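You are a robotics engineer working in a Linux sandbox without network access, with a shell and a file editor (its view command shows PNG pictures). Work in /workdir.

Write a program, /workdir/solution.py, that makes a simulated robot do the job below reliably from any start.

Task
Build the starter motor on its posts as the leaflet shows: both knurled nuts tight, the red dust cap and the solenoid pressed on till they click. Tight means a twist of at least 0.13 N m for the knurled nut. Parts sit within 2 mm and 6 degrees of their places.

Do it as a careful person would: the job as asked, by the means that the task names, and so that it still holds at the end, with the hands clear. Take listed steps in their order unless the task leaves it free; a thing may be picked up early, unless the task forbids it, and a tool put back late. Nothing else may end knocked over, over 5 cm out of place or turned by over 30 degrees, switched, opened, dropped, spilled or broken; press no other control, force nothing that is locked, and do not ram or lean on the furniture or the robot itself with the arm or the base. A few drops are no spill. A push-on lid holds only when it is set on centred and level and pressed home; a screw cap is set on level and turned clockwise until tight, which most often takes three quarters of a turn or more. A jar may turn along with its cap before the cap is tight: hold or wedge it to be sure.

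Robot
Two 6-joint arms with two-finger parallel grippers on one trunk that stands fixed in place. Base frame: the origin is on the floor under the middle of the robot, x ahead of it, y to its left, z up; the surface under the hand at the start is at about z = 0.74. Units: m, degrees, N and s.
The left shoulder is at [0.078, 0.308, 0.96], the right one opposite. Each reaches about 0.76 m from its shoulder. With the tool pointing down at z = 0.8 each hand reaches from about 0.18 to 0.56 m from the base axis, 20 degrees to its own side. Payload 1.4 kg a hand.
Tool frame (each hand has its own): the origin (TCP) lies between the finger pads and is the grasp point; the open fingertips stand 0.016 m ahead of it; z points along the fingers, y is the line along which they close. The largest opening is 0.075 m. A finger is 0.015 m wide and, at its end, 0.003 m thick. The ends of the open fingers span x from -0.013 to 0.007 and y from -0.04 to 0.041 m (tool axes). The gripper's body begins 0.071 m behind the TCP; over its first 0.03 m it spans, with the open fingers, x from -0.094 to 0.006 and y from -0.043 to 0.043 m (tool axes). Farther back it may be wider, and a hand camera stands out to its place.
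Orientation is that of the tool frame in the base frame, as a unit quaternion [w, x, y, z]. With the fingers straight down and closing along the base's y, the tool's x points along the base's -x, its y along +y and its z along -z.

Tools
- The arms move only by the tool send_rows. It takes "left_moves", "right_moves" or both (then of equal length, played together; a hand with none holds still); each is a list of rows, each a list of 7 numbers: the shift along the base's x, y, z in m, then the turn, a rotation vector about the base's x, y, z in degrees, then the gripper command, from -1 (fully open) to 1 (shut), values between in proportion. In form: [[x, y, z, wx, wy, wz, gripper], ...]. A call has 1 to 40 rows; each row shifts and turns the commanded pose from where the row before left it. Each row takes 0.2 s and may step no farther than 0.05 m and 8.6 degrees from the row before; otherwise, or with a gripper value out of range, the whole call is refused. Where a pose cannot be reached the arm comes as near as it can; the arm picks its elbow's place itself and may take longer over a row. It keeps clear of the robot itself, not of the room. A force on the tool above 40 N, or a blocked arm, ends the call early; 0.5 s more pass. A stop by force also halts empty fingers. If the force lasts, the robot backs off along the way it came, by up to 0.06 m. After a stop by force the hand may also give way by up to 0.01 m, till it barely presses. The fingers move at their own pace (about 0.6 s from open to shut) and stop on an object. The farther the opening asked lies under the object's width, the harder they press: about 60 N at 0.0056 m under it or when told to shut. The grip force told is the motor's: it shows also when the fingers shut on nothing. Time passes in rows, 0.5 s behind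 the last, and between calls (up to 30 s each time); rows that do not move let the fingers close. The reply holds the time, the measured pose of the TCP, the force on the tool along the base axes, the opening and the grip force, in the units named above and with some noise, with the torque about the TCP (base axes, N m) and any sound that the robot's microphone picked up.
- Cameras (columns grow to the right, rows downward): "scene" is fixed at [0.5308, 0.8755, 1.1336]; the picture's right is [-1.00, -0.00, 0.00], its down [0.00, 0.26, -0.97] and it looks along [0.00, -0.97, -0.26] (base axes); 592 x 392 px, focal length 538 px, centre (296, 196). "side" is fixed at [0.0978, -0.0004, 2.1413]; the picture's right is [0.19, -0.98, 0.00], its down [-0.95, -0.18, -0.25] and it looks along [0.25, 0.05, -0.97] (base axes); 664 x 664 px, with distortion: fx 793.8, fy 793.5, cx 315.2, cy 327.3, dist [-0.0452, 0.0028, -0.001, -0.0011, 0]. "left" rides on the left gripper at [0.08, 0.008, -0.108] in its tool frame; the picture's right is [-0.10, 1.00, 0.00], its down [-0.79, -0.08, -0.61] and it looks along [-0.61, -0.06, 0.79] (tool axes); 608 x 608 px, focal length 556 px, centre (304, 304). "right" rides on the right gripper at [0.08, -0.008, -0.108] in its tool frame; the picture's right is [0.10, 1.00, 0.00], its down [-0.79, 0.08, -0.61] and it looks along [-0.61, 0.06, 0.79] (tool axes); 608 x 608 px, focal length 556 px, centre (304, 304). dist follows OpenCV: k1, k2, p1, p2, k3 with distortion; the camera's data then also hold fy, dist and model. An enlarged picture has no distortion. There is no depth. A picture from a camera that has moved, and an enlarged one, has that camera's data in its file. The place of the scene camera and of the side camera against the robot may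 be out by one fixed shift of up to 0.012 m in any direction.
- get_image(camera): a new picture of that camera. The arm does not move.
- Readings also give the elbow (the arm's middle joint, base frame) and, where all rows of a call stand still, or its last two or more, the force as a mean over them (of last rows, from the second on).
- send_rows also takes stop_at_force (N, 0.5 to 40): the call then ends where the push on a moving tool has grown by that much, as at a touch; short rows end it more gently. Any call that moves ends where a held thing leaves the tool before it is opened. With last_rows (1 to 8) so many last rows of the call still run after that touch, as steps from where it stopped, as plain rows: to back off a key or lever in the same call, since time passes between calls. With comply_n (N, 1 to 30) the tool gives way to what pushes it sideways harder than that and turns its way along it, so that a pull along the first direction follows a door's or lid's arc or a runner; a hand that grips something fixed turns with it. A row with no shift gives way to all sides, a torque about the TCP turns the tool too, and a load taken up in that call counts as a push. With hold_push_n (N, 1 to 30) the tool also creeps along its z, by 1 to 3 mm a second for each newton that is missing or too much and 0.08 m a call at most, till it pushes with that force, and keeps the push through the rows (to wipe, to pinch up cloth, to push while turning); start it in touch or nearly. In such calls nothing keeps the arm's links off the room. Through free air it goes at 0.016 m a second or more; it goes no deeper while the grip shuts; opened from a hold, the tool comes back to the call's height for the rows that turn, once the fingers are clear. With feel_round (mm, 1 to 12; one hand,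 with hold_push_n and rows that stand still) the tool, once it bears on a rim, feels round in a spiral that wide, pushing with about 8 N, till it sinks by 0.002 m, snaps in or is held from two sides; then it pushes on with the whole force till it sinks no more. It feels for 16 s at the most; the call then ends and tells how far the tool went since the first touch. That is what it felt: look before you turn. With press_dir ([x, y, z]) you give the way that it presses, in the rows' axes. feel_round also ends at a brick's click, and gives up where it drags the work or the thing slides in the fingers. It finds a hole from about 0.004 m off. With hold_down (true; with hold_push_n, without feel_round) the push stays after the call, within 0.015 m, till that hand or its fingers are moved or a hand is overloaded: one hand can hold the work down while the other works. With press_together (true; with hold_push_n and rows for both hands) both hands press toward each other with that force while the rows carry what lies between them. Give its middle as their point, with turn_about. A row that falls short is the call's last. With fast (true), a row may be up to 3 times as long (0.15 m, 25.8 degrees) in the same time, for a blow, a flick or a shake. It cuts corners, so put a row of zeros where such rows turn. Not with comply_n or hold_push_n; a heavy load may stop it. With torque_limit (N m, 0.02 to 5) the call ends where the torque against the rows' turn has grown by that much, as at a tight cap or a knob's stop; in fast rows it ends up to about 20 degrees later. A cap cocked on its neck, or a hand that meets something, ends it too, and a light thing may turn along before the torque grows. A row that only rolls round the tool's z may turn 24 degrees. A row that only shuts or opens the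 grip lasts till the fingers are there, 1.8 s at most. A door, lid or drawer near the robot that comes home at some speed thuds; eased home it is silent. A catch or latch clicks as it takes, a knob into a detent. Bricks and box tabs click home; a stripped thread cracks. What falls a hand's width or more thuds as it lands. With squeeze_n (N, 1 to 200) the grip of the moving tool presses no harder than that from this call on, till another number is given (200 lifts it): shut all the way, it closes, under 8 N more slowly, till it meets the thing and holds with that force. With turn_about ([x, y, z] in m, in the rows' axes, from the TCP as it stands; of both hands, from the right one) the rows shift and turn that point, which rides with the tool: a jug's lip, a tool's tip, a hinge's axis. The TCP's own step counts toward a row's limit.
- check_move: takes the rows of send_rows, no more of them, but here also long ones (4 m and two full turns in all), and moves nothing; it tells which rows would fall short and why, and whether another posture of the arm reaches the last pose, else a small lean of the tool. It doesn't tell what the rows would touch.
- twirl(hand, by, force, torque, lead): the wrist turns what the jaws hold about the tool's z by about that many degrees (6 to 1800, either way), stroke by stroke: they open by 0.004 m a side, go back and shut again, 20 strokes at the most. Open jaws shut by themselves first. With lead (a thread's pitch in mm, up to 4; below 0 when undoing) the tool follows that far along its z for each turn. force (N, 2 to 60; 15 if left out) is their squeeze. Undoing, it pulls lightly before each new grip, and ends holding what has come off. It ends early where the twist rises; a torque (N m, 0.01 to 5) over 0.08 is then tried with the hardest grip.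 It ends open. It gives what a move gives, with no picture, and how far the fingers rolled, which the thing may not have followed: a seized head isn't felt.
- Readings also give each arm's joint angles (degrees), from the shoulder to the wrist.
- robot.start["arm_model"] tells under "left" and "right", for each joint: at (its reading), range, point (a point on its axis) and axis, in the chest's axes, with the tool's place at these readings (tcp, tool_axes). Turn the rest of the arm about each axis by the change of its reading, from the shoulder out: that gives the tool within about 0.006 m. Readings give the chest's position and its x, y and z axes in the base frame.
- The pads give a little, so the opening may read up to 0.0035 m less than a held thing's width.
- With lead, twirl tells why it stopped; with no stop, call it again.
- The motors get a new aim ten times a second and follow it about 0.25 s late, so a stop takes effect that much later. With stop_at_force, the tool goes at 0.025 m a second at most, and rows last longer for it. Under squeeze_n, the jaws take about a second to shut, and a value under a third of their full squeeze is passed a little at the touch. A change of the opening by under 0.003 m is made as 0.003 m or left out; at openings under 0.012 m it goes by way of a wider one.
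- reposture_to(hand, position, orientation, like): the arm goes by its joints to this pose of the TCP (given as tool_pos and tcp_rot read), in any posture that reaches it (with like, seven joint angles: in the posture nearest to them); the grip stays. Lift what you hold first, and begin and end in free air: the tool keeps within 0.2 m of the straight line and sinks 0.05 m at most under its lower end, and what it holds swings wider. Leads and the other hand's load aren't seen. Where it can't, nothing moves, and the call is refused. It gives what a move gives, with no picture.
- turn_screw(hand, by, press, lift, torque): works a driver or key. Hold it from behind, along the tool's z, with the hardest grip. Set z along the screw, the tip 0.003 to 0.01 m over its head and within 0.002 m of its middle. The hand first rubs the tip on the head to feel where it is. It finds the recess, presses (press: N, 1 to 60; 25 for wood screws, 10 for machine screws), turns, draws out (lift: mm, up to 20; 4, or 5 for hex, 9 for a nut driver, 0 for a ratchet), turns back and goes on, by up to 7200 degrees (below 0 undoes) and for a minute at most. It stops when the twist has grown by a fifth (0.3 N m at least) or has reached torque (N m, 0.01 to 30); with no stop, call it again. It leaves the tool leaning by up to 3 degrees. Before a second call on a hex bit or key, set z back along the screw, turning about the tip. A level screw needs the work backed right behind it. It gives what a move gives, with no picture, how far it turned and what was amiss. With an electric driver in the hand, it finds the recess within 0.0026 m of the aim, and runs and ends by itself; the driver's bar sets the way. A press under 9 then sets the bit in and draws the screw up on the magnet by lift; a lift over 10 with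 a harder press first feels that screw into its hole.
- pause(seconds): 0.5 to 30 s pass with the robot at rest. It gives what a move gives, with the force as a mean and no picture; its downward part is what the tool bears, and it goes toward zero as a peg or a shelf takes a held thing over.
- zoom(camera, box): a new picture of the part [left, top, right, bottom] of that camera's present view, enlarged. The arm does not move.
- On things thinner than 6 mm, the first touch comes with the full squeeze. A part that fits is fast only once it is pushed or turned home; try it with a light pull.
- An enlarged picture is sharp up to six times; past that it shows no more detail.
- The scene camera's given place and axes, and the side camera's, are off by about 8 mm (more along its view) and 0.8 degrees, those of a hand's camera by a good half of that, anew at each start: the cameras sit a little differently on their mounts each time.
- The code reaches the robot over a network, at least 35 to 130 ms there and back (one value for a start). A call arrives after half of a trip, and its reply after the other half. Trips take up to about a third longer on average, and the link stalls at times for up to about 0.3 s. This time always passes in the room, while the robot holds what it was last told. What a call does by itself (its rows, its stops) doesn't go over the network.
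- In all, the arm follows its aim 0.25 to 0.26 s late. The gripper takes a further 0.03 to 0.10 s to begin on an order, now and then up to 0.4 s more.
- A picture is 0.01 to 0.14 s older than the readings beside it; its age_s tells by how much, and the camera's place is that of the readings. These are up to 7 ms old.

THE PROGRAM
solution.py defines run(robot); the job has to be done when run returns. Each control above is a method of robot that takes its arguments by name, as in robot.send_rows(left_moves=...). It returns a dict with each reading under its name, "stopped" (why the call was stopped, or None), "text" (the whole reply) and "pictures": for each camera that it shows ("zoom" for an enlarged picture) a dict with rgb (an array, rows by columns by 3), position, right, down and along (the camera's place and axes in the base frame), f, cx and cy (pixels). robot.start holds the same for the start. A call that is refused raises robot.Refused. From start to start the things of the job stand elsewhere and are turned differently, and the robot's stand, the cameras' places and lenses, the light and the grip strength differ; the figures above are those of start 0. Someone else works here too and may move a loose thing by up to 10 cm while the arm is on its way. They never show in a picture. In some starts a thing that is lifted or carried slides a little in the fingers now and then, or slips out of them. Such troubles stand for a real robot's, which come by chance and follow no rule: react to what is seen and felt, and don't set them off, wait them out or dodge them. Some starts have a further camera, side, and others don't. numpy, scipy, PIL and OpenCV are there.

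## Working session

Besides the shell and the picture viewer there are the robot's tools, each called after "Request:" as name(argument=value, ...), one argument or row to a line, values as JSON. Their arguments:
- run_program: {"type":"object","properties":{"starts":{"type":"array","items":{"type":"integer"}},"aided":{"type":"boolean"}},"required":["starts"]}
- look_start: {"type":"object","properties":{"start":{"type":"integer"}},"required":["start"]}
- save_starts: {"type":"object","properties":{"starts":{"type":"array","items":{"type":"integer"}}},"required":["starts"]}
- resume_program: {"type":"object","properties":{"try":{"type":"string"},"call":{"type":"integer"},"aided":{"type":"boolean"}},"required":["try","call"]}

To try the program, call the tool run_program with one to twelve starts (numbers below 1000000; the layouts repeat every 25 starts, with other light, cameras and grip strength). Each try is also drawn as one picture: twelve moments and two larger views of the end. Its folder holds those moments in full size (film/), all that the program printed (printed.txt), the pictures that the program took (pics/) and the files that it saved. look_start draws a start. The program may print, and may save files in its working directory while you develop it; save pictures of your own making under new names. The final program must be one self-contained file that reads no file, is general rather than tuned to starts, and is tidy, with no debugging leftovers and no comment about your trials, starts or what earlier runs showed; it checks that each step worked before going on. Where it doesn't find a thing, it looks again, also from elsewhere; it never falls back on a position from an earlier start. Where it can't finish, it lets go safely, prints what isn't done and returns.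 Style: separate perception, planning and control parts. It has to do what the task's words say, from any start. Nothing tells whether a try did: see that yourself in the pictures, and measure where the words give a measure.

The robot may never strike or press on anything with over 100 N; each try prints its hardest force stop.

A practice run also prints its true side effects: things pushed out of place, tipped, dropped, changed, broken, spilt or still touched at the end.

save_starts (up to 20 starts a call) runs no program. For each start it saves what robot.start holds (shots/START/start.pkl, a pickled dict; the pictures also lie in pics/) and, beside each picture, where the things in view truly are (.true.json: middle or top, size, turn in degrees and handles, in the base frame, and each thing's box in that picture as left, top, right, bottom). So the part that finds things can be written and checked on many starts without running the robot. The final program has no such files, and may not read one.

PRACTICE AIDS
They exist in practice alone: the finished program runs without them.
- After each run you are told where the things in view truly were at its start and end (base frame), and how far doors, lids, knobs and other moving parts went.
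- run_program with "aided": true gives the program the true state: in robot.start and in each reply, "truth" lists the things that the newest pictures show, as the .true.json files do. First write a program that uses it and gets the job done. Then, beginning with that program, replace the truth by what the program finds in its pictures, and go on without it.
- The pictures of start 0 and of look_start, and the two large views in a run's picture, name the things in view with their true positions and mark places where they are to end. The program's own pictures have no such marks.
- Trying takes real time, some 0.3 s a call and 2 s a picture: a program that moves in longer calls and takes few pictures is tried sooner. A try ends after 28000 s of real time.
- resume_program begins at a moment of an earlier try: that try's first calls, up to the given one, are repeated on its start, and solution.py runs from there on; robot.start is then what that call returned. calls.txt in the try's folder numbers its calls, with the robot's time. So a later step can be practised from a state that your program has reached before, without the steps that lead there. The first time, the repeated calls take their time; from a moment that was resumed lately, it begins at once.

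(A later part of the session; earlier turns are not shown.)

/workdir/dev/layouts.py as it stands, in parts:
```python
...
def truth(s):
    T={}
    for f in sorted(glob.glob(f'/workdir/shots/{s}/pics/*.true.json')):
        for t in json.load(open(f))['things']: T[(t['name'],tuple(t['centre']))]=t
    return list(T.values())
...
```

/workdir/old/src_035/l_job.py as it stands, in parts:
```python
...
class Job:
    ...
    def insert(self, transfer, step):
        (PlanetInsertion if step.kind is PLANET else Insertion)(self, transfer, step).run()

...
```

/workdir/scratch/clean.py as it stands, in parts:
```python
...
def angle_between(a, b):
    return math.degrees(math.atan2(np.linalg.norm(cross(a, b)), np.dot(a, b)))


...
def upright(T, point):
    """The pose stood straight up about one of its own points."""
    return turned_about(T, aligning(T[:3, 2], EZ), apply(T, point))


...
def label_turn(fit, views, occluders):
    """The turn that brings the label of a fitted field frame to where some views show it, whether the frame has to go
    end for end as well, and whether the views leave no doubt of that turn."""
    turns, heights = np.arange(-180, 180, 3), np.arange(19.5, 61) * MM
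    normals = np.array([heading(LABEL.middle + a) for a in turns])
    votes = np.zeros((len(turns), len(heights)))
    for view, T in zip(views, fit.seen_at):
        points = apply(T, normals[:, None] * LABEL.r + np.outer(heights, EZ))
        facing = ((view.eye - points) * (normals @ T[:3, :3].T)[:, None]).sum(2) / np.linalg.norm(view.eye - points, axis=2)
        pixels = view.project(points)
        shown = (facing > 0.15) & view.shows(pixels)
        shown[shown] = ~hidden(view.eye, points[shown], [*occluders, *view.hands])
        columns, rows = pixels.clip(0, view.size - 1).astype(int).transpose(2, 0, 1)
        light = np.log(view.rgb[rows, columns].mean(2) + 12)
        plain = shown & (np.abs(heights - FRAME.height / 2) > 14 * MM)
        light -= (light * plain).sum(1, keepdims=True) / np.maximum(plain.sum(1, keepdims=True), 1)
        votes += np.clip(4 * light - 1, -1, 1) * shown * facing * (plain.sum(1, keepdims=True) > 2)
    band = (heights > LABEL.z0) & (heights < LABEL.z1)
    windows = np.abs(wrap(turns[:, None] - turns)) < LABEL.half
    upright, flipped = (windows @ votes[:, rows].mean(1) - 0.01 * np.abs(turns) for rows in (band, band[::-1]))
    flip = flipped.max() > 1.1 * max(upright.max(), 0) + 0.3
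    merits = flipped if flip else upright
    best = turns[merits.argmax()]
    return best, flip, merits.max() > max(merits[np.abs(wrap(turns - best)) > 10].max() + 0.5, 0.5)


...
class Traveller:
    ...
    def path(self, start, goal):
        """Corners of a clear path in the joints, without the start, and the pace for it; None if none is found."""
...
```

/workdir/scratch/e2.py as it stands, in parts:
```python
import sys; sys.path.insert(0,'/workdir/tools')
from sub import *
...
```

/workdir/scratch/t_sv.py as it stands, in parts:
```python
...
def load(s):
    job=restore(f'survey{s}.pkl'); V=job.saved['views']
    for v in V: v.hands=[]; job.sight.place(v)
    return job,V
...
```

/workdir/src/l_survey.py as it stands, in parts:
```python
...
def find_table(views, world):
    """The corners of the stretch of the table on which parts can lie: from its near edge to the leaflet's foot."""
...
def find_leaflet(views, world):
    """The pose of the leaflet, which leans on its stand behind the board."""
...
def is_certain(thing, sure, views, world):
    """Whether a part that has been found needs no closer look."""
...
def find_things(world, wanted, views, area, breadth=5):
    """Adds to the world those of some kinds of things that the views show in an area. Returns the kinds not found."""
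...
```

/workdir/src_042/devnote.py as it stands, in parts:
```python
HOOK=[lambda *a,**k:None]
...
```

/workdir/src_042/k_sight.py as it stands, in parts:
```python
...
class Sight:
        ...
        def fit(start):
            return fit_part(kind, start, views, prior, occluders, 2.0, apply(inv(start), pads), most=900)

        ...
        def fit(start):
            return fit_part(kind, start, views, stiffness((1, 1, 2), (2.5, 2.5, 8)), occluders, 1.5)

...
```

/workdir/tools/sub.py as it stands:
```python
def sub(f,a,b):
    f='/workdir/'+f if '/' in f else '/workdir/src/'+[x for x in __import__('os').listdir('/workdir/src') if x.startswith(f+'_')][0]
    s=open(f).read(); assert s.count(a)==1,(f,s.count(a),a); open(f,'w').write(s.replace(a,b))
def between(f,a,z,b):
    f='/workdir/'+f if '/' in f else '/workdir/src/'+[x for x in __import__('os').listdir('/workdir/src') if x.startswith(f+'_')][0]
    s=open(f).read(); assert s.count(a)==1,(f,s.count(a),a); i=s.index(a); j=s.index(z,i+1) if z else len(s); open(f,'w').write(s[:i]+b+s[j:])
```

```bash
cd /workdir/scratch; cat > t_fr.py <<'EOF'
from t_sv import *
import k_sight, l_survey
orig=k_sight.label_turn
def lt(fit,views,occ):
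    r=orig(fit,views,occ); print('  label',r,'tilt %.0f'%angle_between(fit.T[:3,2],EZ),fit.scores,fit.counts); return r
k_sight.label_turn=lt
for s in map(int,sys.argv[1:]):
    job,V=load(s); w=job.world; devnote.HOOK[0]=lambda tag,**k: print('   ',k['kind'],k['merit'],k['credit'],k['at'].round(),k['fit'].scores,'tilt %.0f'%angle_between(k['fit'].T[:3,2],EZ))
    w.leaflet=find_leaflet(V,w); find_things(w,[FRAME],V,find_table(V,w)); print(s,is_certain(w.loose[0],0.62,V,w))
print([(s,x['tilt']) for s in range(25) for x in truth(s) if x['name']=='field frame'])
EOF
python3 t_fr.py 4 14 6
```

```text
  label (np.int64(0), np.False_, np.False_) tilt 180 [0.844 0.815 0.819] [588. 409. 427.]
    field frame 0.45 0.83 [530. 302. 792.] [0.844 0.815 0.819] tilt 180
4 False
  label (np.int64(0), np.False_, np.False_) tilt 180 [0.821 0.934 0.803] [286. 193. 471.]
    field frame 0.36 0.84 [597. 194. 789.] [0.821 0.934 0.803] tilt 180
14 False
    field frame 0.28 0.2 [265. 389. 769.] [0.515] tilt 92
  label (np.int64(-36), np.False_, np.False_) tilt 13 [0.713 0.891 0.748] [645.  74.  66.]
    field frame 0.27 0.72 [273. 324. 785.] [0.735 0.896 0.75 ] tilt 13
6 False
[(0, 90), (1, 14), (2, 15), (3, 13), (4, 0), (5, 0), (6, 13), (7, 0), (8, 14), (9, 0), (10, 90), (11, 15), (12, 0), (13, 15), (14, 0), (15, 90), (16, 0), (17, 0), (18, 0), (19, 0), (20, 14), (21, 0), (22, 90), (23, 90), (24, 0)]
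```

```bash
cd /workdir; python3 - <<'EOF'
import sys; sys.path.insert(0,'/workdir/tools')
from sub import *
sub('ee','''    upright, flipped = (windows @ votes[:, rows].mean(1) - 0.01 * np.abs(turns) for rows in (band, band[::-1]))
    flip = flipped.max() > 1.1 * max(upright.max(), 0) + 0.3
    merits = flipped if flip else upright
''','''    ways = [windows @ votes[:, rows].mean(1) - 0.01 * np.abs(turns) for rows in (band, band[::-1])]
    likelier = int(fit.T[2, 2] < -0.7)
    flip = 1 - likelier if ways[1 - likelier].max() > 1.1 * max(ways[likelier].max(), 0) + 0.3 else likelier
    merits = ways[flip]
''')
EOF
cd scratch; python3 t_fr.py 4 14 | head; rm -rf ../src_042; cp -r ../src ../src_042
```

```text
  label (np.int64(0), 1, np.False_) tilt 180 [0.844 0.815 0.819] [588. 409. 427.]
    field frame 0.45 0.82 [530. 301. 792.] [0.845 0.806 0.81 ] tilt 0
4 False
  label (np.int64(0), 1, np.False_) tilt 180 [0.821 0.934 0.803] [286. 193. 471.]
    field frame 0.36 0.84 [597. 194. 789.] [0.836 0.94  0.809] tilt 0
14 False
[(0, 90), (1, 14), (2, 15), (3, 13), (4, 0), (5, 0), (6, 13), (7, 0), (8, 14), (9, 0), (10, 90), (11, 15), (12, 0), (13, 15), (14, 0), (15, 90), (16, 0), (17, 0), (18, 0), (19, 0), (20, 14), (21, 0), (22, 90), (23, 90), (24, 0)]
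```

Request:
run_program(
  starts=[25,26,27,28,29,30,32,34,35,40,45,46],
)

```text
start 25: the program ran to its end; ended at 1701 s after 1125 calls; force stops 0; side effects: none; picture: runs/043_start25/film.png
truly, at the start (base frame, m): pinion drive middle [0.488, -0.348, 0.758], turned 39.0 degrees; shift fork middle [0.684, -0.182, 0.748], turned 85.0 degrees; ring gear middle [0.323, 0.226, 0.75], turned -139.0 degrees; planet carrier middle [0.695, -0.278, 0.773], turned -55.0 degrees; planet gear middle [0.367, 0.124, 0.756], turned -55.0 degrees; planet gear middle [0.687, -0.083, 0.744], turned 174.0 degrees; planet gear middle [0.686, 0.054, 0.744], turned -174.0 degrees; gear cover plate middle [0.405, 0.197, 0.758], turned 88.0 degrees; starter armature middle [0.544, 0.31, 0.791], turned -53.0 degrees; field frame middle [0.718, 0.205, 0.77], turned -86.0 degrees; brush plate middle [0.488, 0.134, 0.759], turned -32.0 degrees; end bracket middle [0.497, 0.218, 0.764], turned -90.0 degrees; solenoid plunger middle [0.327, -0.183, 0.762], turned 39.0 degrees; return spring middle [0.601, 0.049, 0.763], turned -164.0 degrees; knurled nut middle [0.335, -0.283, 0.746], turned 30.0 degrees; knurled nut middle [0.495, -0.201, 0.758], turned -52.0 degrees
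truly, at the end (base frame, m): shift fork middle [0.478, -0.023, 0.807], turned -89.0 degrees; ring gear middle [0.478, 0.005, 0.817], turned -149.0 degrees; planet carrier middle [0.478, 0.005, 0.79], turned 31.0 degrees; planet gear middle [0.491, 0.005, 0.819], turned -10.0 degrees; planet gear middle [0.471, -0.007, 0.819], turned 38.0 degrees; planet gear middle [0.471, 0.017, 0.819], turned -127.0 degrees; gear cover plate middle [0.478, 0.005, 0.83], turned 129.0 degrees; starter armature middle [0.477, 0.005, 0.866], turned -62.0 degrees; field frame middle [0.478, 0.005, 0.856], turned -89.0 degrees; brush plate middle [0.477, 0.005, 0.899], turned -90.0 degrees; end bracket middle [0.477, 0.005, 0.91], turned -90.0 degrees; solenoid plunger middle [0.477, -0.053, 0.829], turned -53.0 degrees; return spring middle [0.477, -0.053, 0.852], turned -137.0 degrees; knurled nut middle [0.439, 0.005, 0.918], turned 88.0 degrees; knurled nut middle [0.515, 0.005, 0.917], turned -72.0 degrees; dust cap middle [0.477, 0.005, 0.919], turned 11.0 degrees

start 26: the program ran to its end; ended at 1941 s after 1145 calls; force stops 1, the hardest at 42 N; side effects: none; picture: runs/043_start26/film.png
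truly, at the start (base frame, m): pinion drive middle [0.481, -0.22, 0.773], turned 127.0 degrees; shift fork middle [0.557, 0.219, 0.76], turned 133.0 degrees; ring gear middle [0.329, 0.314, 0.75], turned -25.0 degrees; planet carrier middle [0.453, -0.318, 0.753], turned -165.0 degrees; planet gear middle [0.558, -0.277, 0.756], turned -31.0 degrees; planet gear middle [0.614, -0.178, 0.747], turned -90.0 degrees; planet gear middle [0.544, -0.238, 0.756], turned 28.0 degrees; gear cover plate middle [0.511, 0.336, 0.746], turned -177.0 degrees; starter armature middle [0.626, -0.011, 0.791], turned -21.0 degrees; field frame middle [0.631, 0.083, 0.786], turned 178.0 degrees; brush plate middle [0.415, 0.101, 0.759], turned -88.0 degrees; end bracket middle [0.389, 0.22, 0.764], turned 89.0 degrees; solenoid plunger middle [0.274, -0.272, 0.762], turned 109.0 degrees; return spring middle [0.517, -0.174, 0.763], turned 177.0 degrees; knurled nut middle [0.638, -0.268, 0.746], turned 7.0 degrees; knurled nut middle [0.309, 0.032, 0.758], turned 48.0 degrees
truly, at the end (base frame, m): pinion drive middle [0.428, 0.005, 0.785], turned 93.0 degrees; shift fork middle [0.428, -0.023, 0.807], turned -91.0 degrees; ring gear middle [0.427, 0.005, 0.817], turned 115.0 degrees; planet carrier middle [0.428, 0.005, 0.79], turned 37.0 degrees; planet gear middle [0.419, 0.016, 0.819], turned 43.0 degrees; planet gear middle [0.422, -0.008, 0.819], turned 103.0 degrees; planet gear middle [0.441, 0.007, 0.819], turned -105.0 degrees; gear cover plate middle [0.427, 0.004, 0.83], turned 92.0 degrees; starter armature middle [0.427, 0.004, 0.866], turned -10.0 degrees; field frame middle [0.427, 0.004, 0.856], turned -89.0 degrees; brush plate middle [0.427, 0.004, 0.899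], turned -90.0 degrees; end bracket middle [0.427, 0.004, 0.91], turned 90.0 degrees; solenoid plunger middle [0.427, -0.053, 0.829], turned 51.0 degrees; return spring middle [0.427, -0.053, 0.852], turned -168.0 degrees; knurled nut middle [0.465, 0.005, 0.918], turned 19.0 degrees; knurled nut middle [0.389, 0.005, 0.917], turned -22.0 degrees

start 27: the program ran to its end; ended at 1661 s after 1088 calls; force stops 0; side effects: none; picture: runs/043_start27/film.png
truly, at the start (base frame, m): pinion drive middle [0.481, -0.278, 0.758], turned -30.0 degrees; shift fork middle [0.348, 0.314, 0.76], turned -129.0 degrees; ring gear middle [0.278, 0.207, 0.756], turned -160.0 degrees; planet carrier middle [0.613, -0.156, 0.773], turned 174.0 degrees; planet gear middle [0.282, 0.13, 0.744], turned -53.0 degrees; planet gear middle [0.628, -0.076, 0.744], turned -176.0 degrees; planet gear middle [0.569, -0.09, 0.756], turned -19.0 degrees; gear cover plate middle [0.313, -0.003, 0.758], turned -150.0 degrees; starter armature middle [0.592, 0.188, 0.803], turned 51.0 degrees; field frame middle [0.623, 0.299, 0.786], turned 43.0 degrees; brush plate middle [0.454, 0.175, 0.759], turned -90.0 degrees; end bracket middle [0.46, 0.295, 0.764], turned -23.0 degrees; solenoid plunger middle [0.641, 0.103, 0.762], turned -21.0 degrees; return spring middle [0.342, 0.06, 0.763], turned -156.0 degrees; knurled nut middle [0.52, 0.209, 0.758], turned 137.0 degrees; knurled nut middle [0.33, -0.203, 0.758], turned -75.0 degrees
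truly, at the end (base frame, m): pinion drive middle [0.427, 0.055, 0.785], turned 78.0 degrees; shift fork middle [0.428, 0.026, 0.807], turned -89.0 degrees; ring gear middle [0.428, 0.055, 0.817], turned 54.0 degrees; planet carrier middle [0.427, 0.055, 0.79], turned 149.0 degrees; planet gear middle [0.421, 0.043, 0.819], turned -8.0 degrees; planet gear middle [0.421, 0.066, 0.819], turned -40.0 degrees; planet gear middle [0.441, 0.054, 0.819], turned -11.0 degrees; starter armature middle [0.428, 0.054, 0.866], turned 50.0 degrees; field frame middle [0.428, 0.054, 0.856], turned -88.0 degrees; brush plate middle [0.428, 0.054, 0.899], turned -90.0 degrees; end bracket middle [0.427, 0.054, 0.91], turned -90.0 degrees; solenoid plunger middle [0.427, -0.003, 0.829], turned 31.0 degrees; return spring middle [0.427, -0.004, 0.852], turned -121.0 degrees; knurled nut middle [0.389, 0.055, 0.917], turned 74.0 degrees; knurled nut middle [0.465, 0.055, 0.918], turned -73.0 degrees; dust cap middle [0.427, 0.054, 0.919], turned -2.0 degrees

start 28: the program ran to its end; ended at 1401 s after 877 calls; force stops 0; side effects: none; picture: runs/043_start28/film.png
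truly, at the start (base frame, m): pinion drive middle [0.605, -0.15, 0.761], turned 96.0 degrees; shift fork middle [0.368, 0.008, 0.76], turned -118.0 degrees; ring gear middle [0.333, 0.411, 0.762], turned -19.0 degrees; planet carrier middle [0.424, -0.084, 0.785], turned 11.0 degrees; planet gear middle [0.512, 0.011, 0.756], turned 44.0 degrees; planet gear middle [0.584, 0.112, 0.756], turned -120.0 degrees; planet gear middle [0.53, -0.072, 0.756], turned 30.0 degrees; gear cover plate middle [0.284, 0.059, 0.753], turned -3.0 degrees; starter armature middle [0.271, 0.21, 0.791], turned -61.0 degrees; field frame middle [0.634, 0.336, 0.786], turned -169.0 degrees; brush plate middle [0.46, 0.26, 0.759], turned -126.0 degrees; end bracket middle [0.451, 0.402, 0.764], turned -148.0 degrees; solenoid plunger middle [0.653, -0.05, 0.762], turned 147.0 degrees; return spring middle [0.627, 0.233, 0.746], turned -87.0 degrees; knurled nut middle [0.337, -0.164, 0.746], turned -53.0 degrees; knurled nut middle [0.305, -0.11, 0.758], turned 39.0 degrees
truly, at the end (base frame, m): pinion drive middle [0.427, 0.154, 0.785], turned 75.0 degrees; shift fork middle [0.427, 0.127, 0.807], turned -88.0 degrees; ring gear middle [0.427, 0.155, 0.817], turned 2.0 degrees; planet carrier middle [0.427, 0.155, 0.79], turned 33.0 degrees; planet gear middle [0.419, 0.166, 0.819], turned 136.0 degrees; planet gear middle [0.421, 0.142, 0.819], turned -160.0 degrees; planet gear middle [0.44, 0.155, 0.819], turned 49.0 degrees; gear cover plate middle [0.427, 0.155, 0.83], turned -99.0 degrees; starter armature middle [0.427, 0.155, 0.866], turned -17.0 degrees; field frame middle [0.427, 0.155, 0.856], turned -88.0 degrees; brush plate middle [0.428, 0.155, 0.899], turned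 -180.0 degrees; end bracket middle [0.427, 0.154, 0.91], turned 90.0 degrees; solenoid plunger middle [0.427, 0.097, 0.829], turned -171.0 degrees; return spring middle [0.427, 0.098, 0.852], turned 151.0 degrees; knurled nut middle [0.465, 0.155, 0.918], turned -24.0 degrees; knurled nut middle [0.389, 0.155, 0.917], turned 9.0 degrees

start 29: the program ran to its end; ended at 1714 s after 1112 calls; force stops 0; side effects: none; picture: runs/043_start29/film.png
truly, at the start (base frame, m): pinion drive middle [0.642, 0.116, 0.761], turned -151.0 degrees; shift fork middle [0.262, 0.194, 0.748], turned -111.0 degrees; ring gear middle [0.277, 0.296, 0.756], turned -75.0 degrees; planet carrier middle [0.553, -0.292, 0.773], turned 41.0 degrees; planet gear middle [0.278, 0.018, 0.744], turned 139.0 degrees; planet gear middle [0.325, -0.051, 0.756], turned -47.0 degrees; planet gear middle [0.38, -0.315, 0.744], turned 133.0 degrees; gear cover plate middle [0.339, 0.131, 0.758], turned -177.0 degrees; starter armature middle [0.531, 0.155, 0.803], turned -126.0 degrees; field frame middle [0.542, 0.3, 0.792], turned 83.0 degrees; brush plate middle [0.439, 0.159, 0.759], turned -68.0 degrees; end bracket middle [0.447, 0.268, 0.764], turned -90.0 degrees; solenoid plunger middle [0.27, -0.126, 0.762], turned -64.0 degrees; return spring middle [0.364, -0.142, 0.763], turned 93.0 degrees; knurled nut middle [0.435, -0.166, 0.758], turned -176.0 degrees; knurled nut middle [0.282, 0.118, 0.746], turned 59.0 degrees
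truly, at the end (base frame, m): pinion drive middle [0.427, 0.055, 0.785], turned 101.0 degrees; shift fork middle [0.428, 0.027, 0.807], turned -90.0 degrees; ring gear middle [0.427, 0.055, 0.817], turned 142.0 degrees; planet carrier middle [0.427, 0.055, 0.79], turned 146.0 degrees; planet gear middle [0.42, 0.044, 0.819], turned 113.0 degrees; planet gear middle [0.44, 0.054, 0.819], turned -14.0 degrees; planet gear middle [0.421, 0.067, 0.819], turned 16.0 degrees; gear cover plate middle [0.427, 0.055, 0.83], turned -148.0 degrees; starter armature middle [0.428, 0.055, 0.866], turned -127.0 degrees; field frame middle [0.428, 0.055, 0.856], turned -91.0 degrees; brush plate middle [0.428, 0.055, 0.899], turned -90.0 degrees; end bracket middle [0.428, 0.055, 0.91], turned -90.0 degrees; solenoid plunger middle [0.428, -0.003, 0.829], turned -83.0 degrees; return spring middle [0.428, -0.003, 0.852], turned 133.0 degrees; knurled nut middle [0.465, 0.055, 0.918], turned 157.0 degrees; knurled nut middle [0.389, 0.055, 0.917], turned -80.0 degrees

start 30: the program ran to its end; ended at 1327 s after 791 calls; force stops 0; side effects: none; picture: runs/043_start30/film.png
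truly, at the start (base frame, m): pinion drive middle [0.615, -0.127, 0.761], turned 156.0 degrees; shift fork middle [0.564, 0.025, 0.76], turned -90.0 degrees; ring gear middle [0.323, 0.15, 0.762], turned 129.0 degrees; planet carrier middle [0.572, -0.333, 0.773], turned -18.0 degrees; planet gear middle [0.259, -0.098, 0.744], turned -115.0 degrees; planet gear middle [0.562, 0.151, 0.756], turned 166.0 degrees; planet gear middle [0.56, 0.081, 0.756], turned -108.0 degrees; gear cover plate middle [0.318, -0.02, 0.758], turned 177.0 degrees; starter armature middle [0.632, 0.126, 0.791], turned -103.0 degrees; field frame middle [0.56, 0.215, 0.792], turned -177.0 degrees; brush plate middle [0.491, 0.116, 0.759], turned 158.0 degrees; end bracket middle [0.46, 0.313, 0.752], turned -103.0 degrees; solenoid plunger middle [0.362, -0.332, 0.762], turned -76.0 degrees; return spring middle [0.614, -0.013, 0.746], turned -91.0 degrees; knurled nut middle [0.5, -0.279, 0.758], turned -118.0 degrees; knurled nut middle [0.417, -0.241, 0.758], turned -38.0 degrees
truly, at the end (base frame, m): pinion drive middle [0.427, 0.005, 0.785], turned 149.0 degrees; shift fork middle [0.427, -0.023, 0.807], turned -90.0 degrees; ring gear middle [0.427, 0.005, 0.817], turned 82.0 degrees; planet carrier middle [0.427, 0.005, 0.79], turned 30.0 degrees; planet gear middle [0.44, 0.005, 0.819], turned 82.0 degrees; planet gear middle [0.42, -0.007, 0.819], turned 130.0 degrees; planet gear middle [0.42, 0.017, 0.819], turned 5.0 degrees; gear cover plate middle [0.427, 0.005, 0.83], turned 139.0 degrees; starter armature middle [0.426, 0.005, 0.866], turned -96.0 degrees; field frame middle [0.427, 0.005, 0.856], turned -91.0 degrees; brush plate middle [0.427, 0.004, 0.899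], turned -180.0 degrees; end bracket middle [0.427, 0.004, 0.91], turned -90.0 degrees; solenoid plunger middle [0.362, -0.332, 0.762], turned -76.0 degrees; return spring middle [0.614, -0.013, 0.746], turned -91.0 degrees; knurled nut middle [0.389, 0.005, 0.924], turned -67.0 degrees; knurled nut middle [0.465, 0.005, 0.921], turned 8.0 degrees

start 32: the program ran to its end; ended at 1313 s after 866 calls; force stops 0; side effects: none; picture: runs/043_start32/film.png
truly, at the start (base frame, m): pinion drive middle [0.485, -0.337, 0.761], turned 173.0 degrees; shift fork middle [0.515, -0.136, 0.76], turned 175.0 degrees; ring gear middle [0.257, 0.283, 0.757], turned -145.0 degrees; planet carrier middle [0.274, -0.043, 0.785], turned -16.0 degrees; planet gear middle [0.276, -0.26, 0.756], turned -61.0 degrees; planet gear middle [0.233, 0.106, 0.744], turned 134.0 degrees; planet gear middle [0.464, 0.065, 0.756], turned 66.0 degrees; gear cover plate middle [0.282, 0.165, 0.758], turned 4.0 degrees; starter armature middle [0.569, 0.115, 0.791], turned -138.0 degrees; field frame middle [0.545, 0.224, 0.792], turned -18.0 degrees; brush plate middle [0.372, 0.165, 0.759], turned -15.0 degrees; end bracket middle [0.398, 0.274, 0.761], turned 68.0 degrees; solenoid plunger middle [0.579, -0.096, 0.762], turned -124.0 degrees; return spring middle [0.472, -0.053, 0.763], turned -96.0 degrees; knurled nut middle [0.224, -0.088, 0.746], turned 180.0 degrees; knurled nut middle [0.219, -0.166, 0.746], turned 61.0 degrees
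truly, at the end (base frame, m): pinion drive middle [0.377, 0.005, 0.785], turned -106.0 degrees; shift fork middle [0.377, -0.022, 0.807], turned -91.0 degrees; ring gear middle [0.377, 0.005, 0.817], turned 166.0 degrees; planet carrier middle [0.377, 0.005, 0.79], turned 30.0 degrees; planet gear middle [0.391, 0.005, 0.819], turned -150.0 degrees; planet gear middle [0.371, -0.007, 0.819], turned -101.0 degrees; planet gear middle [0.37, 0.017, 0.819], turned 69.0 degrees; gear cover plate middle [0.377, 0.005, 0.83], turned 33.0 degrees; starter armature middle [0.377, 0.005, 0.866], turned -139.0 degrees; field frame middle [0.378, 0.005, 0.856], turned -88.0 degrees; brush plate middle [0.378, 0.005, 0.899], turned 0.0 degrees; end bracket middle [0.377, 0.004, 0.91], turned -90.0 degrees; solenoid plunger middle [0.377, -0.053, 0.829], turned -76.0 degrees; return spring middle [0.377, -0.053, 0.852], turned -75.0 degrees; knurled nut middle [0.339, 0.005, 0.917], turned -52.0 degrees; knurled nut middle [0.415, 0.005, 0.918], turned -70.0 degrees

start 34: the program ran to its end; ended at 1692 s after 1111 calls; force stops 0; side effects: none; picture: runs/043_start34/film.png
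truly, at the start (base frame, m): pinion drive middle [0.44, -0.28, 0.757], turned -172.0 degrees; shift fork middle [0.283, 0.04, 0.748], turned -81.0 degrees; ring gear middle [0.311, 0.327, 0.758], turned 43.0 degrees; planet carrier middle [0.627, 0.148, 0.773], turned -94.0 degrees; planet gear middle [0.587, -0.008, 0.756], turned 106.0 degrees; planet gear middle [0.259, -0.168, 0.744], turned 63.0 degrees; planet gear middle [0.624, -0.082, 0.744], turned -121.0 degrees; gear cover plate middle [0.292, -0.055, 0.754], turned -75.0 degrees; starter armature middle [0.304, 0.197, 0.803], turned 89.0 degrees; field frame middle [0.548, 0.073, 0.792], turned -61.0 degrees; brush plate middle [0.454, 0.175, 0.759], turned -90.0 degrees; end bracket middle [0.447, 0.268, 0.764], turned -90.0 degrees; solenoid plunger middle [0.271, -0.198, 0.751], turned -178.0 degrees; return spring middle [0.656, -0.118, 0.751], turned -84.0 degrees; knurled nut middle [0.368, -0.268, 0.746], turned -61.0 degrees; knurled nut middle [0.666, -0.051, 0.746], turned -86.0 degrees
truly, at the end (base frame, m): pinion drive middle [0.427, 0.056, 0.785], turned -30.0 degrees; shift fork middle [0.427, 0.028, 0.807], turned -90.0 degrees; ring gear middle [0.427, 0.055, 0.817], turned -139.0 degrees; planet carrier middle [0.427, 0.055, 0.79], turned -92.0 degrees; planet gear middle [0.42, 0.044, 0.819], turned 64.0 degrees; planet gear middle [0.44, 0.055, 0.819], turned -102.0 degrees; planet gear middle [0.42, 0.067, 0.819], turned 51.0 degrees; gear cover plate middle [0.427, 0.055, 0.83], turned -1.0 degrees; starter armature middle [0.427, 0.055, 0.866], turned 90.0 degrees; field frame middle [0.427, 0.055, 0.856], turned -92.0 degrees; brush plate middle [0.428, 0.055, 0.899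], turned -90.0 degrees; end bracket middle [0.427, 0.055, 0.91], turned -90.0 degrees; solenoid plunger middle [0.427, -0.003, 0.829], turned -158.0 degrees; return spring middle [0.427, -0.003, 0.852], turned -48.0 degrees; knurled nut middle [0.465, 0.055, 0.918], turned -69.0 degrees; knurled nut middle [0.389, 0.055, 0.917], turned -122.0 degrees

start 35: the program ran to its end; ended at 1941 s after 1316 calls; force stops 0; side effects: none; picture: runs/043_start35/film.png
truly, at the start (base frame, m): pinion drive middle [0.589, -0.282, 0.761], turned 68.0 degrees; shift fork middle [0.676, -0.177, 0.755], turned 161.0 degrees; ring gear middle [0.442, 0.309, 0.762], turned 52.0 degrees; planet carrier middle [0.464, -0.152, 0.785], turned 60.0 degrees; planet gear middle [0.336, -0.3, 0.744], turned 101.0 degrees; planet gear middle [0.678, -0.046, 0.744], turned -118.0 degrees; planet gear middle [0.453, -0.222, 0.756], turned -149.0 degrees; gear cover plate middle [0.365, 0.41, 0.746], turned 165.0 degrees; starter armature middle [0.359, 0.135, 0.803], turned -174.0 degrees; field frame middle [0.706, 0.127, 0.77], turned -93.0 degrees; brush plate middle [0.495, 0.216, 0.759], turned -177.0 degrees; end bracket middle [0.566, 0.356, 0.752], turned -89.0 degrees; solenoid plunger middle [0.41, 0.205, 0.774], turned 81.0 degrees; return spring middle [0.589, 0.08, 0.763], turned -4.0 degrees; knurled nut middle [0.327, -0.19, 0.746], turned -131.0 degrees; knurled nut middle [0.326, 0.04, 0.746], turned -48.0 degrees
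truly, at the end (base frame, m): pinion drive middle [0.477, 0.055, 0.785], turned 28.0 degrees; shift fork middle [0.477, 0.028, 0.807], turned -89.0 degrees; ring gear middle [0.477, 0.055, 0.817], turned 172.0 degrees; planet carrier middle [0.477, 0.055, 0.79], turned 149.0 degrees; planet gear middle [0.47, 0.044, 0.819], turned 21.0 degrees; planet gear middle [0.471, 0.067, 0.819], turned -144.0 degrees; gear cover plate middle [0.478, 0.055, 0.83], turned 164.0 degrees; starter armature middle [0.477, 0.055, 0.866], turned -158.0 degrees; field frame middle [0.477, 0.055, 0.856], turned -91.0 degrees; brush plate middle [0.477, 0.054, 0.899], turned 179.0 degrees; end bracket middle [0.477, 0.055, 0.91], turned -91.0 degrees; solenoid plunger middle [0.477, -0.003, 0.829], turned 68.0 degrees; return spring middle [0.477, -0.003, 0.852], turned 36.0 degrees; knurled nut middle [0.515, 0.055, 0.918], turned -117.0 degrees; knurled nut middle [0.439, 0.055, 0.917], turned -117.0 degrees; dust cap middle [0.477, 0.055, 0.919], turned -98.0 degrees

start 40: the program ran to its end; ended at 1865 s after 1177 calls; force stops 0; side effects: none; picture: runs/043_start40/film.png
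truly, at the start (base frame, m): pinion drive middle [0.47, -0.082, 0.773], turned -152.0 degrees; shift fork middle [0.686, 0.321, 0.748], turned 111.0 degrees; ring gear middle [0.381, 0.282, 0.762], turned 43.0 degrees; planet carrier middle [0.688, -0.191, 0.773], turned -166.0 degrees; planet gear middle [0.348, 0.017, 0.747], turned -90.0 degrees; planet gear middle [0.345, -0.214, 0.744], turned 135.0 degrees; planet gear middle [0.333, -0.118, 0.744], turned -66.0 degrees; gear cover plate middle [0.327, 0.201, 0.751], turned -3.0 degrees; starter armature middle [0.552, 0.41, 0.791], turned 49.0 degrees; field frame middle [0.705, 0.13, 0.77], turned 87.0 degrees; brush plate middle [0.478, 0.214, 0.759], turned 176.0 degrees; end bracket middle [0.497, 0.318, 0.764], turned -90.0 degrees; solenoid plunger middle [0.323, -0.04, 0.762], turned -135.0 degrees; return spring middle [0.318, 0.082, 0.751], turned -21.0 degrees; knurled nut middle [0.402, -0.09, 0.758], turned 71.0 degrees; knurled nut middle [0.368, 0.092, 0.758], turned 3.0 degrees
truly, at the end (base frame, m): pinion drive middle [0.478, 0.105, 0.785], turned -164.0 degrees; shift fork middle [0.477, 0.077, 0.807], turned -89.0 degrees; planet carrier middle [0.477, 0.105, 0.79], turned -90.0 degrees; planet gear middle [0.471, 0.094, 0.819], turned 122.0 degrees; planet gear middle [0.47, 0.117, 0.819], turned -24.0 degrees; planet gear middle [0.491, 0.105, 0.819], turned 1.0 degrees; gear cover plate middle [0.477, 0.105, 0.83], turned 69.0 degrees; starter armature middle [0.477, 0.105, 0.866], turned 38.0 degrees; field frame middle [0.477, 0.105, 0.856], turned -88.0 degrees; brush plate middle [0.477, 0.105, 0.899], turned 90.0 degrees; end bracket middle [0.477, 0.105, 0.91], turned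 -90.0 degrees; solenoid plunger middle [0.477, 0.047, 0.829], turned -135.0 degrees; return spring middle [0.477, 0.046, 0.852], turned -27.0 degrees; knurled nut middle [0.515, 0.105, 0.917], turned 58.0 degrees; knurled nut middle [0.439, 0.105, 0.917], turned -53.0 degrees; dust cap middle [0.477, 0.105, 0.919], turned -26.0 degrees

start 45: the program ran to its end; ended at 1301 s after 794 calls; force stops 0; side effects: none; picture: runs/043_start45/film.png
truly, at the start (base frame, m): pinion drive middle [0.261, 0.004, 0.773], turned 180.0 degrees; shift fork middle [0.571, -0.032, 0.752], turned 76.0 degrees; ring gear middle [0.262, 0.082, 0.762], turned -121.0 degrees; planet carrier middle [0.24, -0.111, 0.773], turned -111.0 degrees; planet gear middle [0.579, 0.202, 0.744], turned -79.0 degrees; planet gear middle [0.334, -0.293, 0.744], turned -91.0 degrees; planet gear middle [0.457, 0.129, 0.756], turned 130.0 degrees; gear cover plate middle [0.247, 0.212, 0.756], turned 19.0 degrees; starter armature middle [0.567, -0.12, 0.791], turned -106.0 degrees; field frame middle [0.581, 0.259, 0.786], turned -2.0 degrees; brush plate middle [0.388, 0.207, 0.759], turned 81.0 degrees; end bracket middle [0.416, 0.364, 0.752], turned -70.0 degrees; solenoid plunger middle [0.236, -0.043, 0.762], turned 34.0 degrees; return spring middle [0.573, 0.092, 0.751], turned 99.0 degrees; knurled nut middle [0.495, -0.268, 0.746], turned 120.0 degrees; knurled nut middle [0.292, -0.284, 0.746], turned -8.0 degrees
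truly, at the end (base frame, m): pinion drive middle [0.377, 0.055, 0.785], turned -166.0 degrees; shift fork middle [0.376, 0.027, 0.807], turned -89.0 degrees; ring gear middle [0.376, 0.055, 0.817], turned -92.0 degrees; planet carrier middle [0.376, 0.055, 0.79], turned -101.0 degrees; planet gear middle [0.367, 0.045, 0.819], turned -40.0 degrees; planet gear middle [0.372, 0.068, 0.819], turned 139.0 degrees; planet gear middle [0.389, 0.052, 0.819], turned -38.0 degrees; gear cover plate middle [0.377, 0.055, 0.83], turned 91.0 degrees; starter armature middle [0.377, 0.055, 0.866], turned -108.0 degrees; field frame middle [0.377, 0.056, 0.856], turned -91.0 degrees; brush plate middle [0.377, 0.056, 0.899], turned 90.0 degrees; end bracket middle [0.377, 0.055, 0.91], turned -90.0 degrees; solenoid plunger middle [0.236, -0.043, 0.762], turned 34.0 degrees; return spring middle [0.573, 0.092, 0.751], turned 99.0 degrees; knurled nut middle [0.415, 0.055, 0.924], turned 157.0 degrees; knurled nut middle [0.276, -0.245, 0.748], turned 65.0 degrees

start 46: the program ran to its end; ended at 1553 s after 1004 calls; force stops 0; side effects: none; picture: runs/043_start46/film.png
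truly, at the start (base frame, m): pinion drive middle [0.567, -0.323, 0.761], turned 126.0 degrees; shift fork middle [0.579, 0.076, 0.752], turned -27.0 degrees; ring gear middle [0.262, -0.112, 0.762], turned 170.0 degrees; planet carrier middle [0.585, -0.134, 0.773], turned -92.0 degrees; planet gear middle [0.223, 0.013, 0.744], turned -61.0 degrees; planet gear middle [0.278, -0.016, 0.756], turned -40.0 degrees; planet gear middle [0.397, -0.307, 0.756], turned -40.0 degrees; gear cover plate middle [0.55, -0.031, 0.758], turned -111.0 degrees; starter armature middle [0.474, 0.085, 0.803], turned -180.0 degrees; field frame middle [0.398, 0.245, 0.78], turned 135.0 degrees; brush plate middle [0.346, 0.076, 0.759], turned 53.0 degrees; end bracket middle [0.27, 0.264, 0.752], turned 105.0 degrees; solenoid plunger middle [0.217, -0.048, 0.762], turned 14.0 degrees; return spring middle [0.269, -0.246, 0.763], turned -41.0 degrees; knurled nut middle [0.232, 0.052, 0.746], turned 71.0 degrees; knurled nut middle [0.347, -0.369, 0.746], turned -178.0 degrees
truly, at the end (base frame, m): pinion drive middle [0.377, -0.045, 0.785], turned 157.0 degrees; shift fork middle [0.377, -0.073, 0.807], turned -90.0 degrees; ring gear middle [0.377, -0.045, 0.817], turned -168.0 degrees; planet carrier middle [0.377, -0.046, 0.79], turned -92.0 degrees; planet gear middle [0.37, -0.057, 0.819], turned -145.0 degrees; planet gear middle [0.371, -0.033, 0.819], turned -26.0 degrees; gear cover plate middle [0.377, -0.045, 0.83], turned -168.0 degrees; starter armature middle [0.377, -0.045, 0.866], turned -164.0 degrees; field frame middle [0.377, -0.045, 0.856], turned -88.0 degrees; brush plate middle [0.377, -0.046, 0.899], turned 0.0 degrees; end bracket middle [0.377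, -0.046, 0.91], turned 90.0 degrees; solenoid plunger middle [0.377, -0.103, 0.829], turned -47.0 degrees; return spring middle [0.377, -0.103, 0.852], turned -103.0 degrees; knurled nut middle [0.339, -0.045, 0.917], turned 169.0 degrees; knurled nut middle [0.415, -0.045, 0.918], turned -140.0 degrees; dust cap middle [0.377, -0.046, 0.919], turned 155.0 degrees
```

```bash
cd /workdir; cat tools/sum.sh; sh tools/sum.sh 043 2>&1 | cut -c1-260 | head -120
```

```text
# sum.sh RUN : troubles and outcomes of each start
for d in /workdir/runs/$1_start*; do echo "== $(basename $d)"; grep -E "TROUBLE|GAVE|DONE|CRASH|Error|STEP end|^  File.*src" $d/notes.txt | sed -e 's/ TROUBLE trouble//' | cut -c1-150 | awk '{k=$0; sub(/^ *[0-9]+ [0-9.]+ /,"",k); if(k==p){n++}else{if(n)print "   (x" n+1 ")"; n=0; print}; p=k} END{if(n)print "   (x" n+1 ")"}'; done
== 043_start25
142 474.3 the planet gear has left the hand
180 571.0 the hand has met something
   (x2)
363 1254.0 the grip has missed the nut
425 1461.7 a move was cut short
471 1620.6 the solenoid is not where it was
DONE
STEP end call 1125 t 1701 real 4078 in calls 3394 cpu 226 MB 353
== 043_start26
100 310.9 a move was cut short
128 417.3 the hand has met something
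134 450.5 a move was cut short
141 501.0 the planet gear lies too deep in the hand
   (x2)
182 772.2 the grip has missed the planet gear
455 1791.7 the return spring has shifted in the hand
DONE
STEP end call 1145 t 1941 real 4247 in calls 3491 cpu 304 MB 346
== 043_start27
138 385.1 the planet gear has left the hand
   (x2)
184 544.8 a move was cut short
   (x5)
264 793.8 the field frame lies otherwise than was planned for
468 1465.3 the hand has met something
502 1574.9 the solenoid has not clicked
DONE
STEP end call 1088 t 1661 real 4118 in calls 3405 cpu 259 MB 362
== 043_start28
 61 147.7 the pinion drive has shifted in the hand
DONE
STEP end call 877 t 1401 real 3506 in calls 2818 cpu 226 MB 347
== 043_start29
184 546.9 the planet gear lies too deep in the hand
   (x2)
258 861.0 the field frame has left the hand
DONE
STEP end call 1112 t 1714 real 3944 in calls 3264 cpu 241 MB 367
== 043_start30
 67 155.8 the pinion drive has shifted in the hand
 85 273.8 the hand has met something
343 1222.0 the grip has missed the nut
348 1254.8 the hand has met something
   (x3)
GAVE UP a nut could not be tightened ['fit the solenoid plunger']
STEP end call 791 t 1327 real 2739 in calls 1993 cpu 255 MB 348
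== 043_start32
176 462.3 the grip has missed the planet gear
DONE
STEP end call 866 t 1313 real 3250 in calls 2580 cpu 216 MB 365
== 043_start34
172 484.8 the planet gear has shifted in the hand
   (x2)
230 748.8 the planet gear lies too deep in the hand
464 1532.1 the return spring is not where it was
507 1637.5 the solenoid has not clicked
DONE
STEP end call 1111 t 1692 real 3890 in calls 3166 cpu 260 MB 340
== 043_start35
 71 179.6 the pinion drive has shifted in the hand
163 480.3 the planet gear can't be made out in the hand
166 494.9 the planet gear has shifted in the hand
385 1148.8 the dust cap has not clicked
439 1349.6 the hand has met something
   (x2)
567 1822.2 the solenoid has not clicked
   (x2)
DONE
STEP end call 1316 t 1941 real 4539 in calls 3812 cpu 268 MB 358
== 043_start40
 80 201.2 the pinion drive has shifted in the hand
177 610.5 the planet gear lies too deep in the hand
313 1083.5 the end bracket can't be found
455 1630.5 a move was cut short
492 1764.0 the solenoid lies otherwise than was planned for
DONE
STEP end call 1177 t 1865 real 3942 in calls 3163 cpu 287 MB 361
== 043_start45
 96 302.3 the ring gear has left the hand
117 376.1 the planet carrier has left the hand
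349 1031.8 the knurled nut has left the hand
369 1091.8 the knurled nut can't be gripped where it seems to lie
   (x2)
401 1206.5 the knurled nut can't be found
411 1227.8 the knurled nut can't be gripped where it seems to lie
   (x4)
GAVE UP the knurled nut could not be put in its place ['fit the knurled nut']
STEP end call 794 t 1301 real 2431 in calls 1661 cpu 294 MB 330
== 043_start46
 71 166.6 the pinion drive has shifted in the hand
273 844.5 the brush plate has left the hand
313 967.9 the dust cap is not where it was
DONE
STEP end call 1004 t 1552 real 3637 in calls 2882 cpu 261 MB 351
```

```bash
cd /workdir; wc -l src/*.py; cat tools/sum.sh; ls runs | tail -30
```

```text
   106 src/a_geometry.py
    89 src/b_kinematics.py
   300 src/c_solids.py
   162 src/d_parts.py
     2 src/devnote.py
   274 src/e_fitting.py
   117 src/ee_colours.py
   132 src/f_calibration.py
   262 src/g_world.py
   340 src/h_grasps.py
   272 src/i_routes.py
   286 src/j_arms.py
   244 src/k_sight.py
   300 src/l_survey.py
   119 src/m_mover.py
   121 src/mm_scout.py
   180 src/n_handling.py
   372 src/o_insertion.py
   200 src/p_job.py
  3878 total
# sum.sh RUN : troubles and outcomes of each start
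for d in /workdir/runs/$1_start*; do echo "== $(basename $d)"; grep -E "TROUBLE|GAVE|DONE|CRASH|Error|STEP end|^  File.*src" $d/notes.txt | sed -e 's/ TROUBLE trouble//' | cut -c1-150 | awk '{k=$0; sub(/^ *[0-9]+ [0-9.]+ /,"",k); if(k==p){n++}else{if(n)print "   (x" n+1 ")"; n=0; print}; p=k} END{if(n)print "   (x" n+1 ")"}'; done
040_start20
040_start21
040_start22
040_start23
040_start8
041_start112
041_start31
041_start33
041_start36
041_start38
041_start39
041_start41
041_start42
041_start43
041_start44
041_start47
041_start48
042_start0
043_start25
043_start26
043_start27
043_start28
043_start29
043_start30
043_start32
043_start34
043_start35
043_start40
043_start45
043_start46
```

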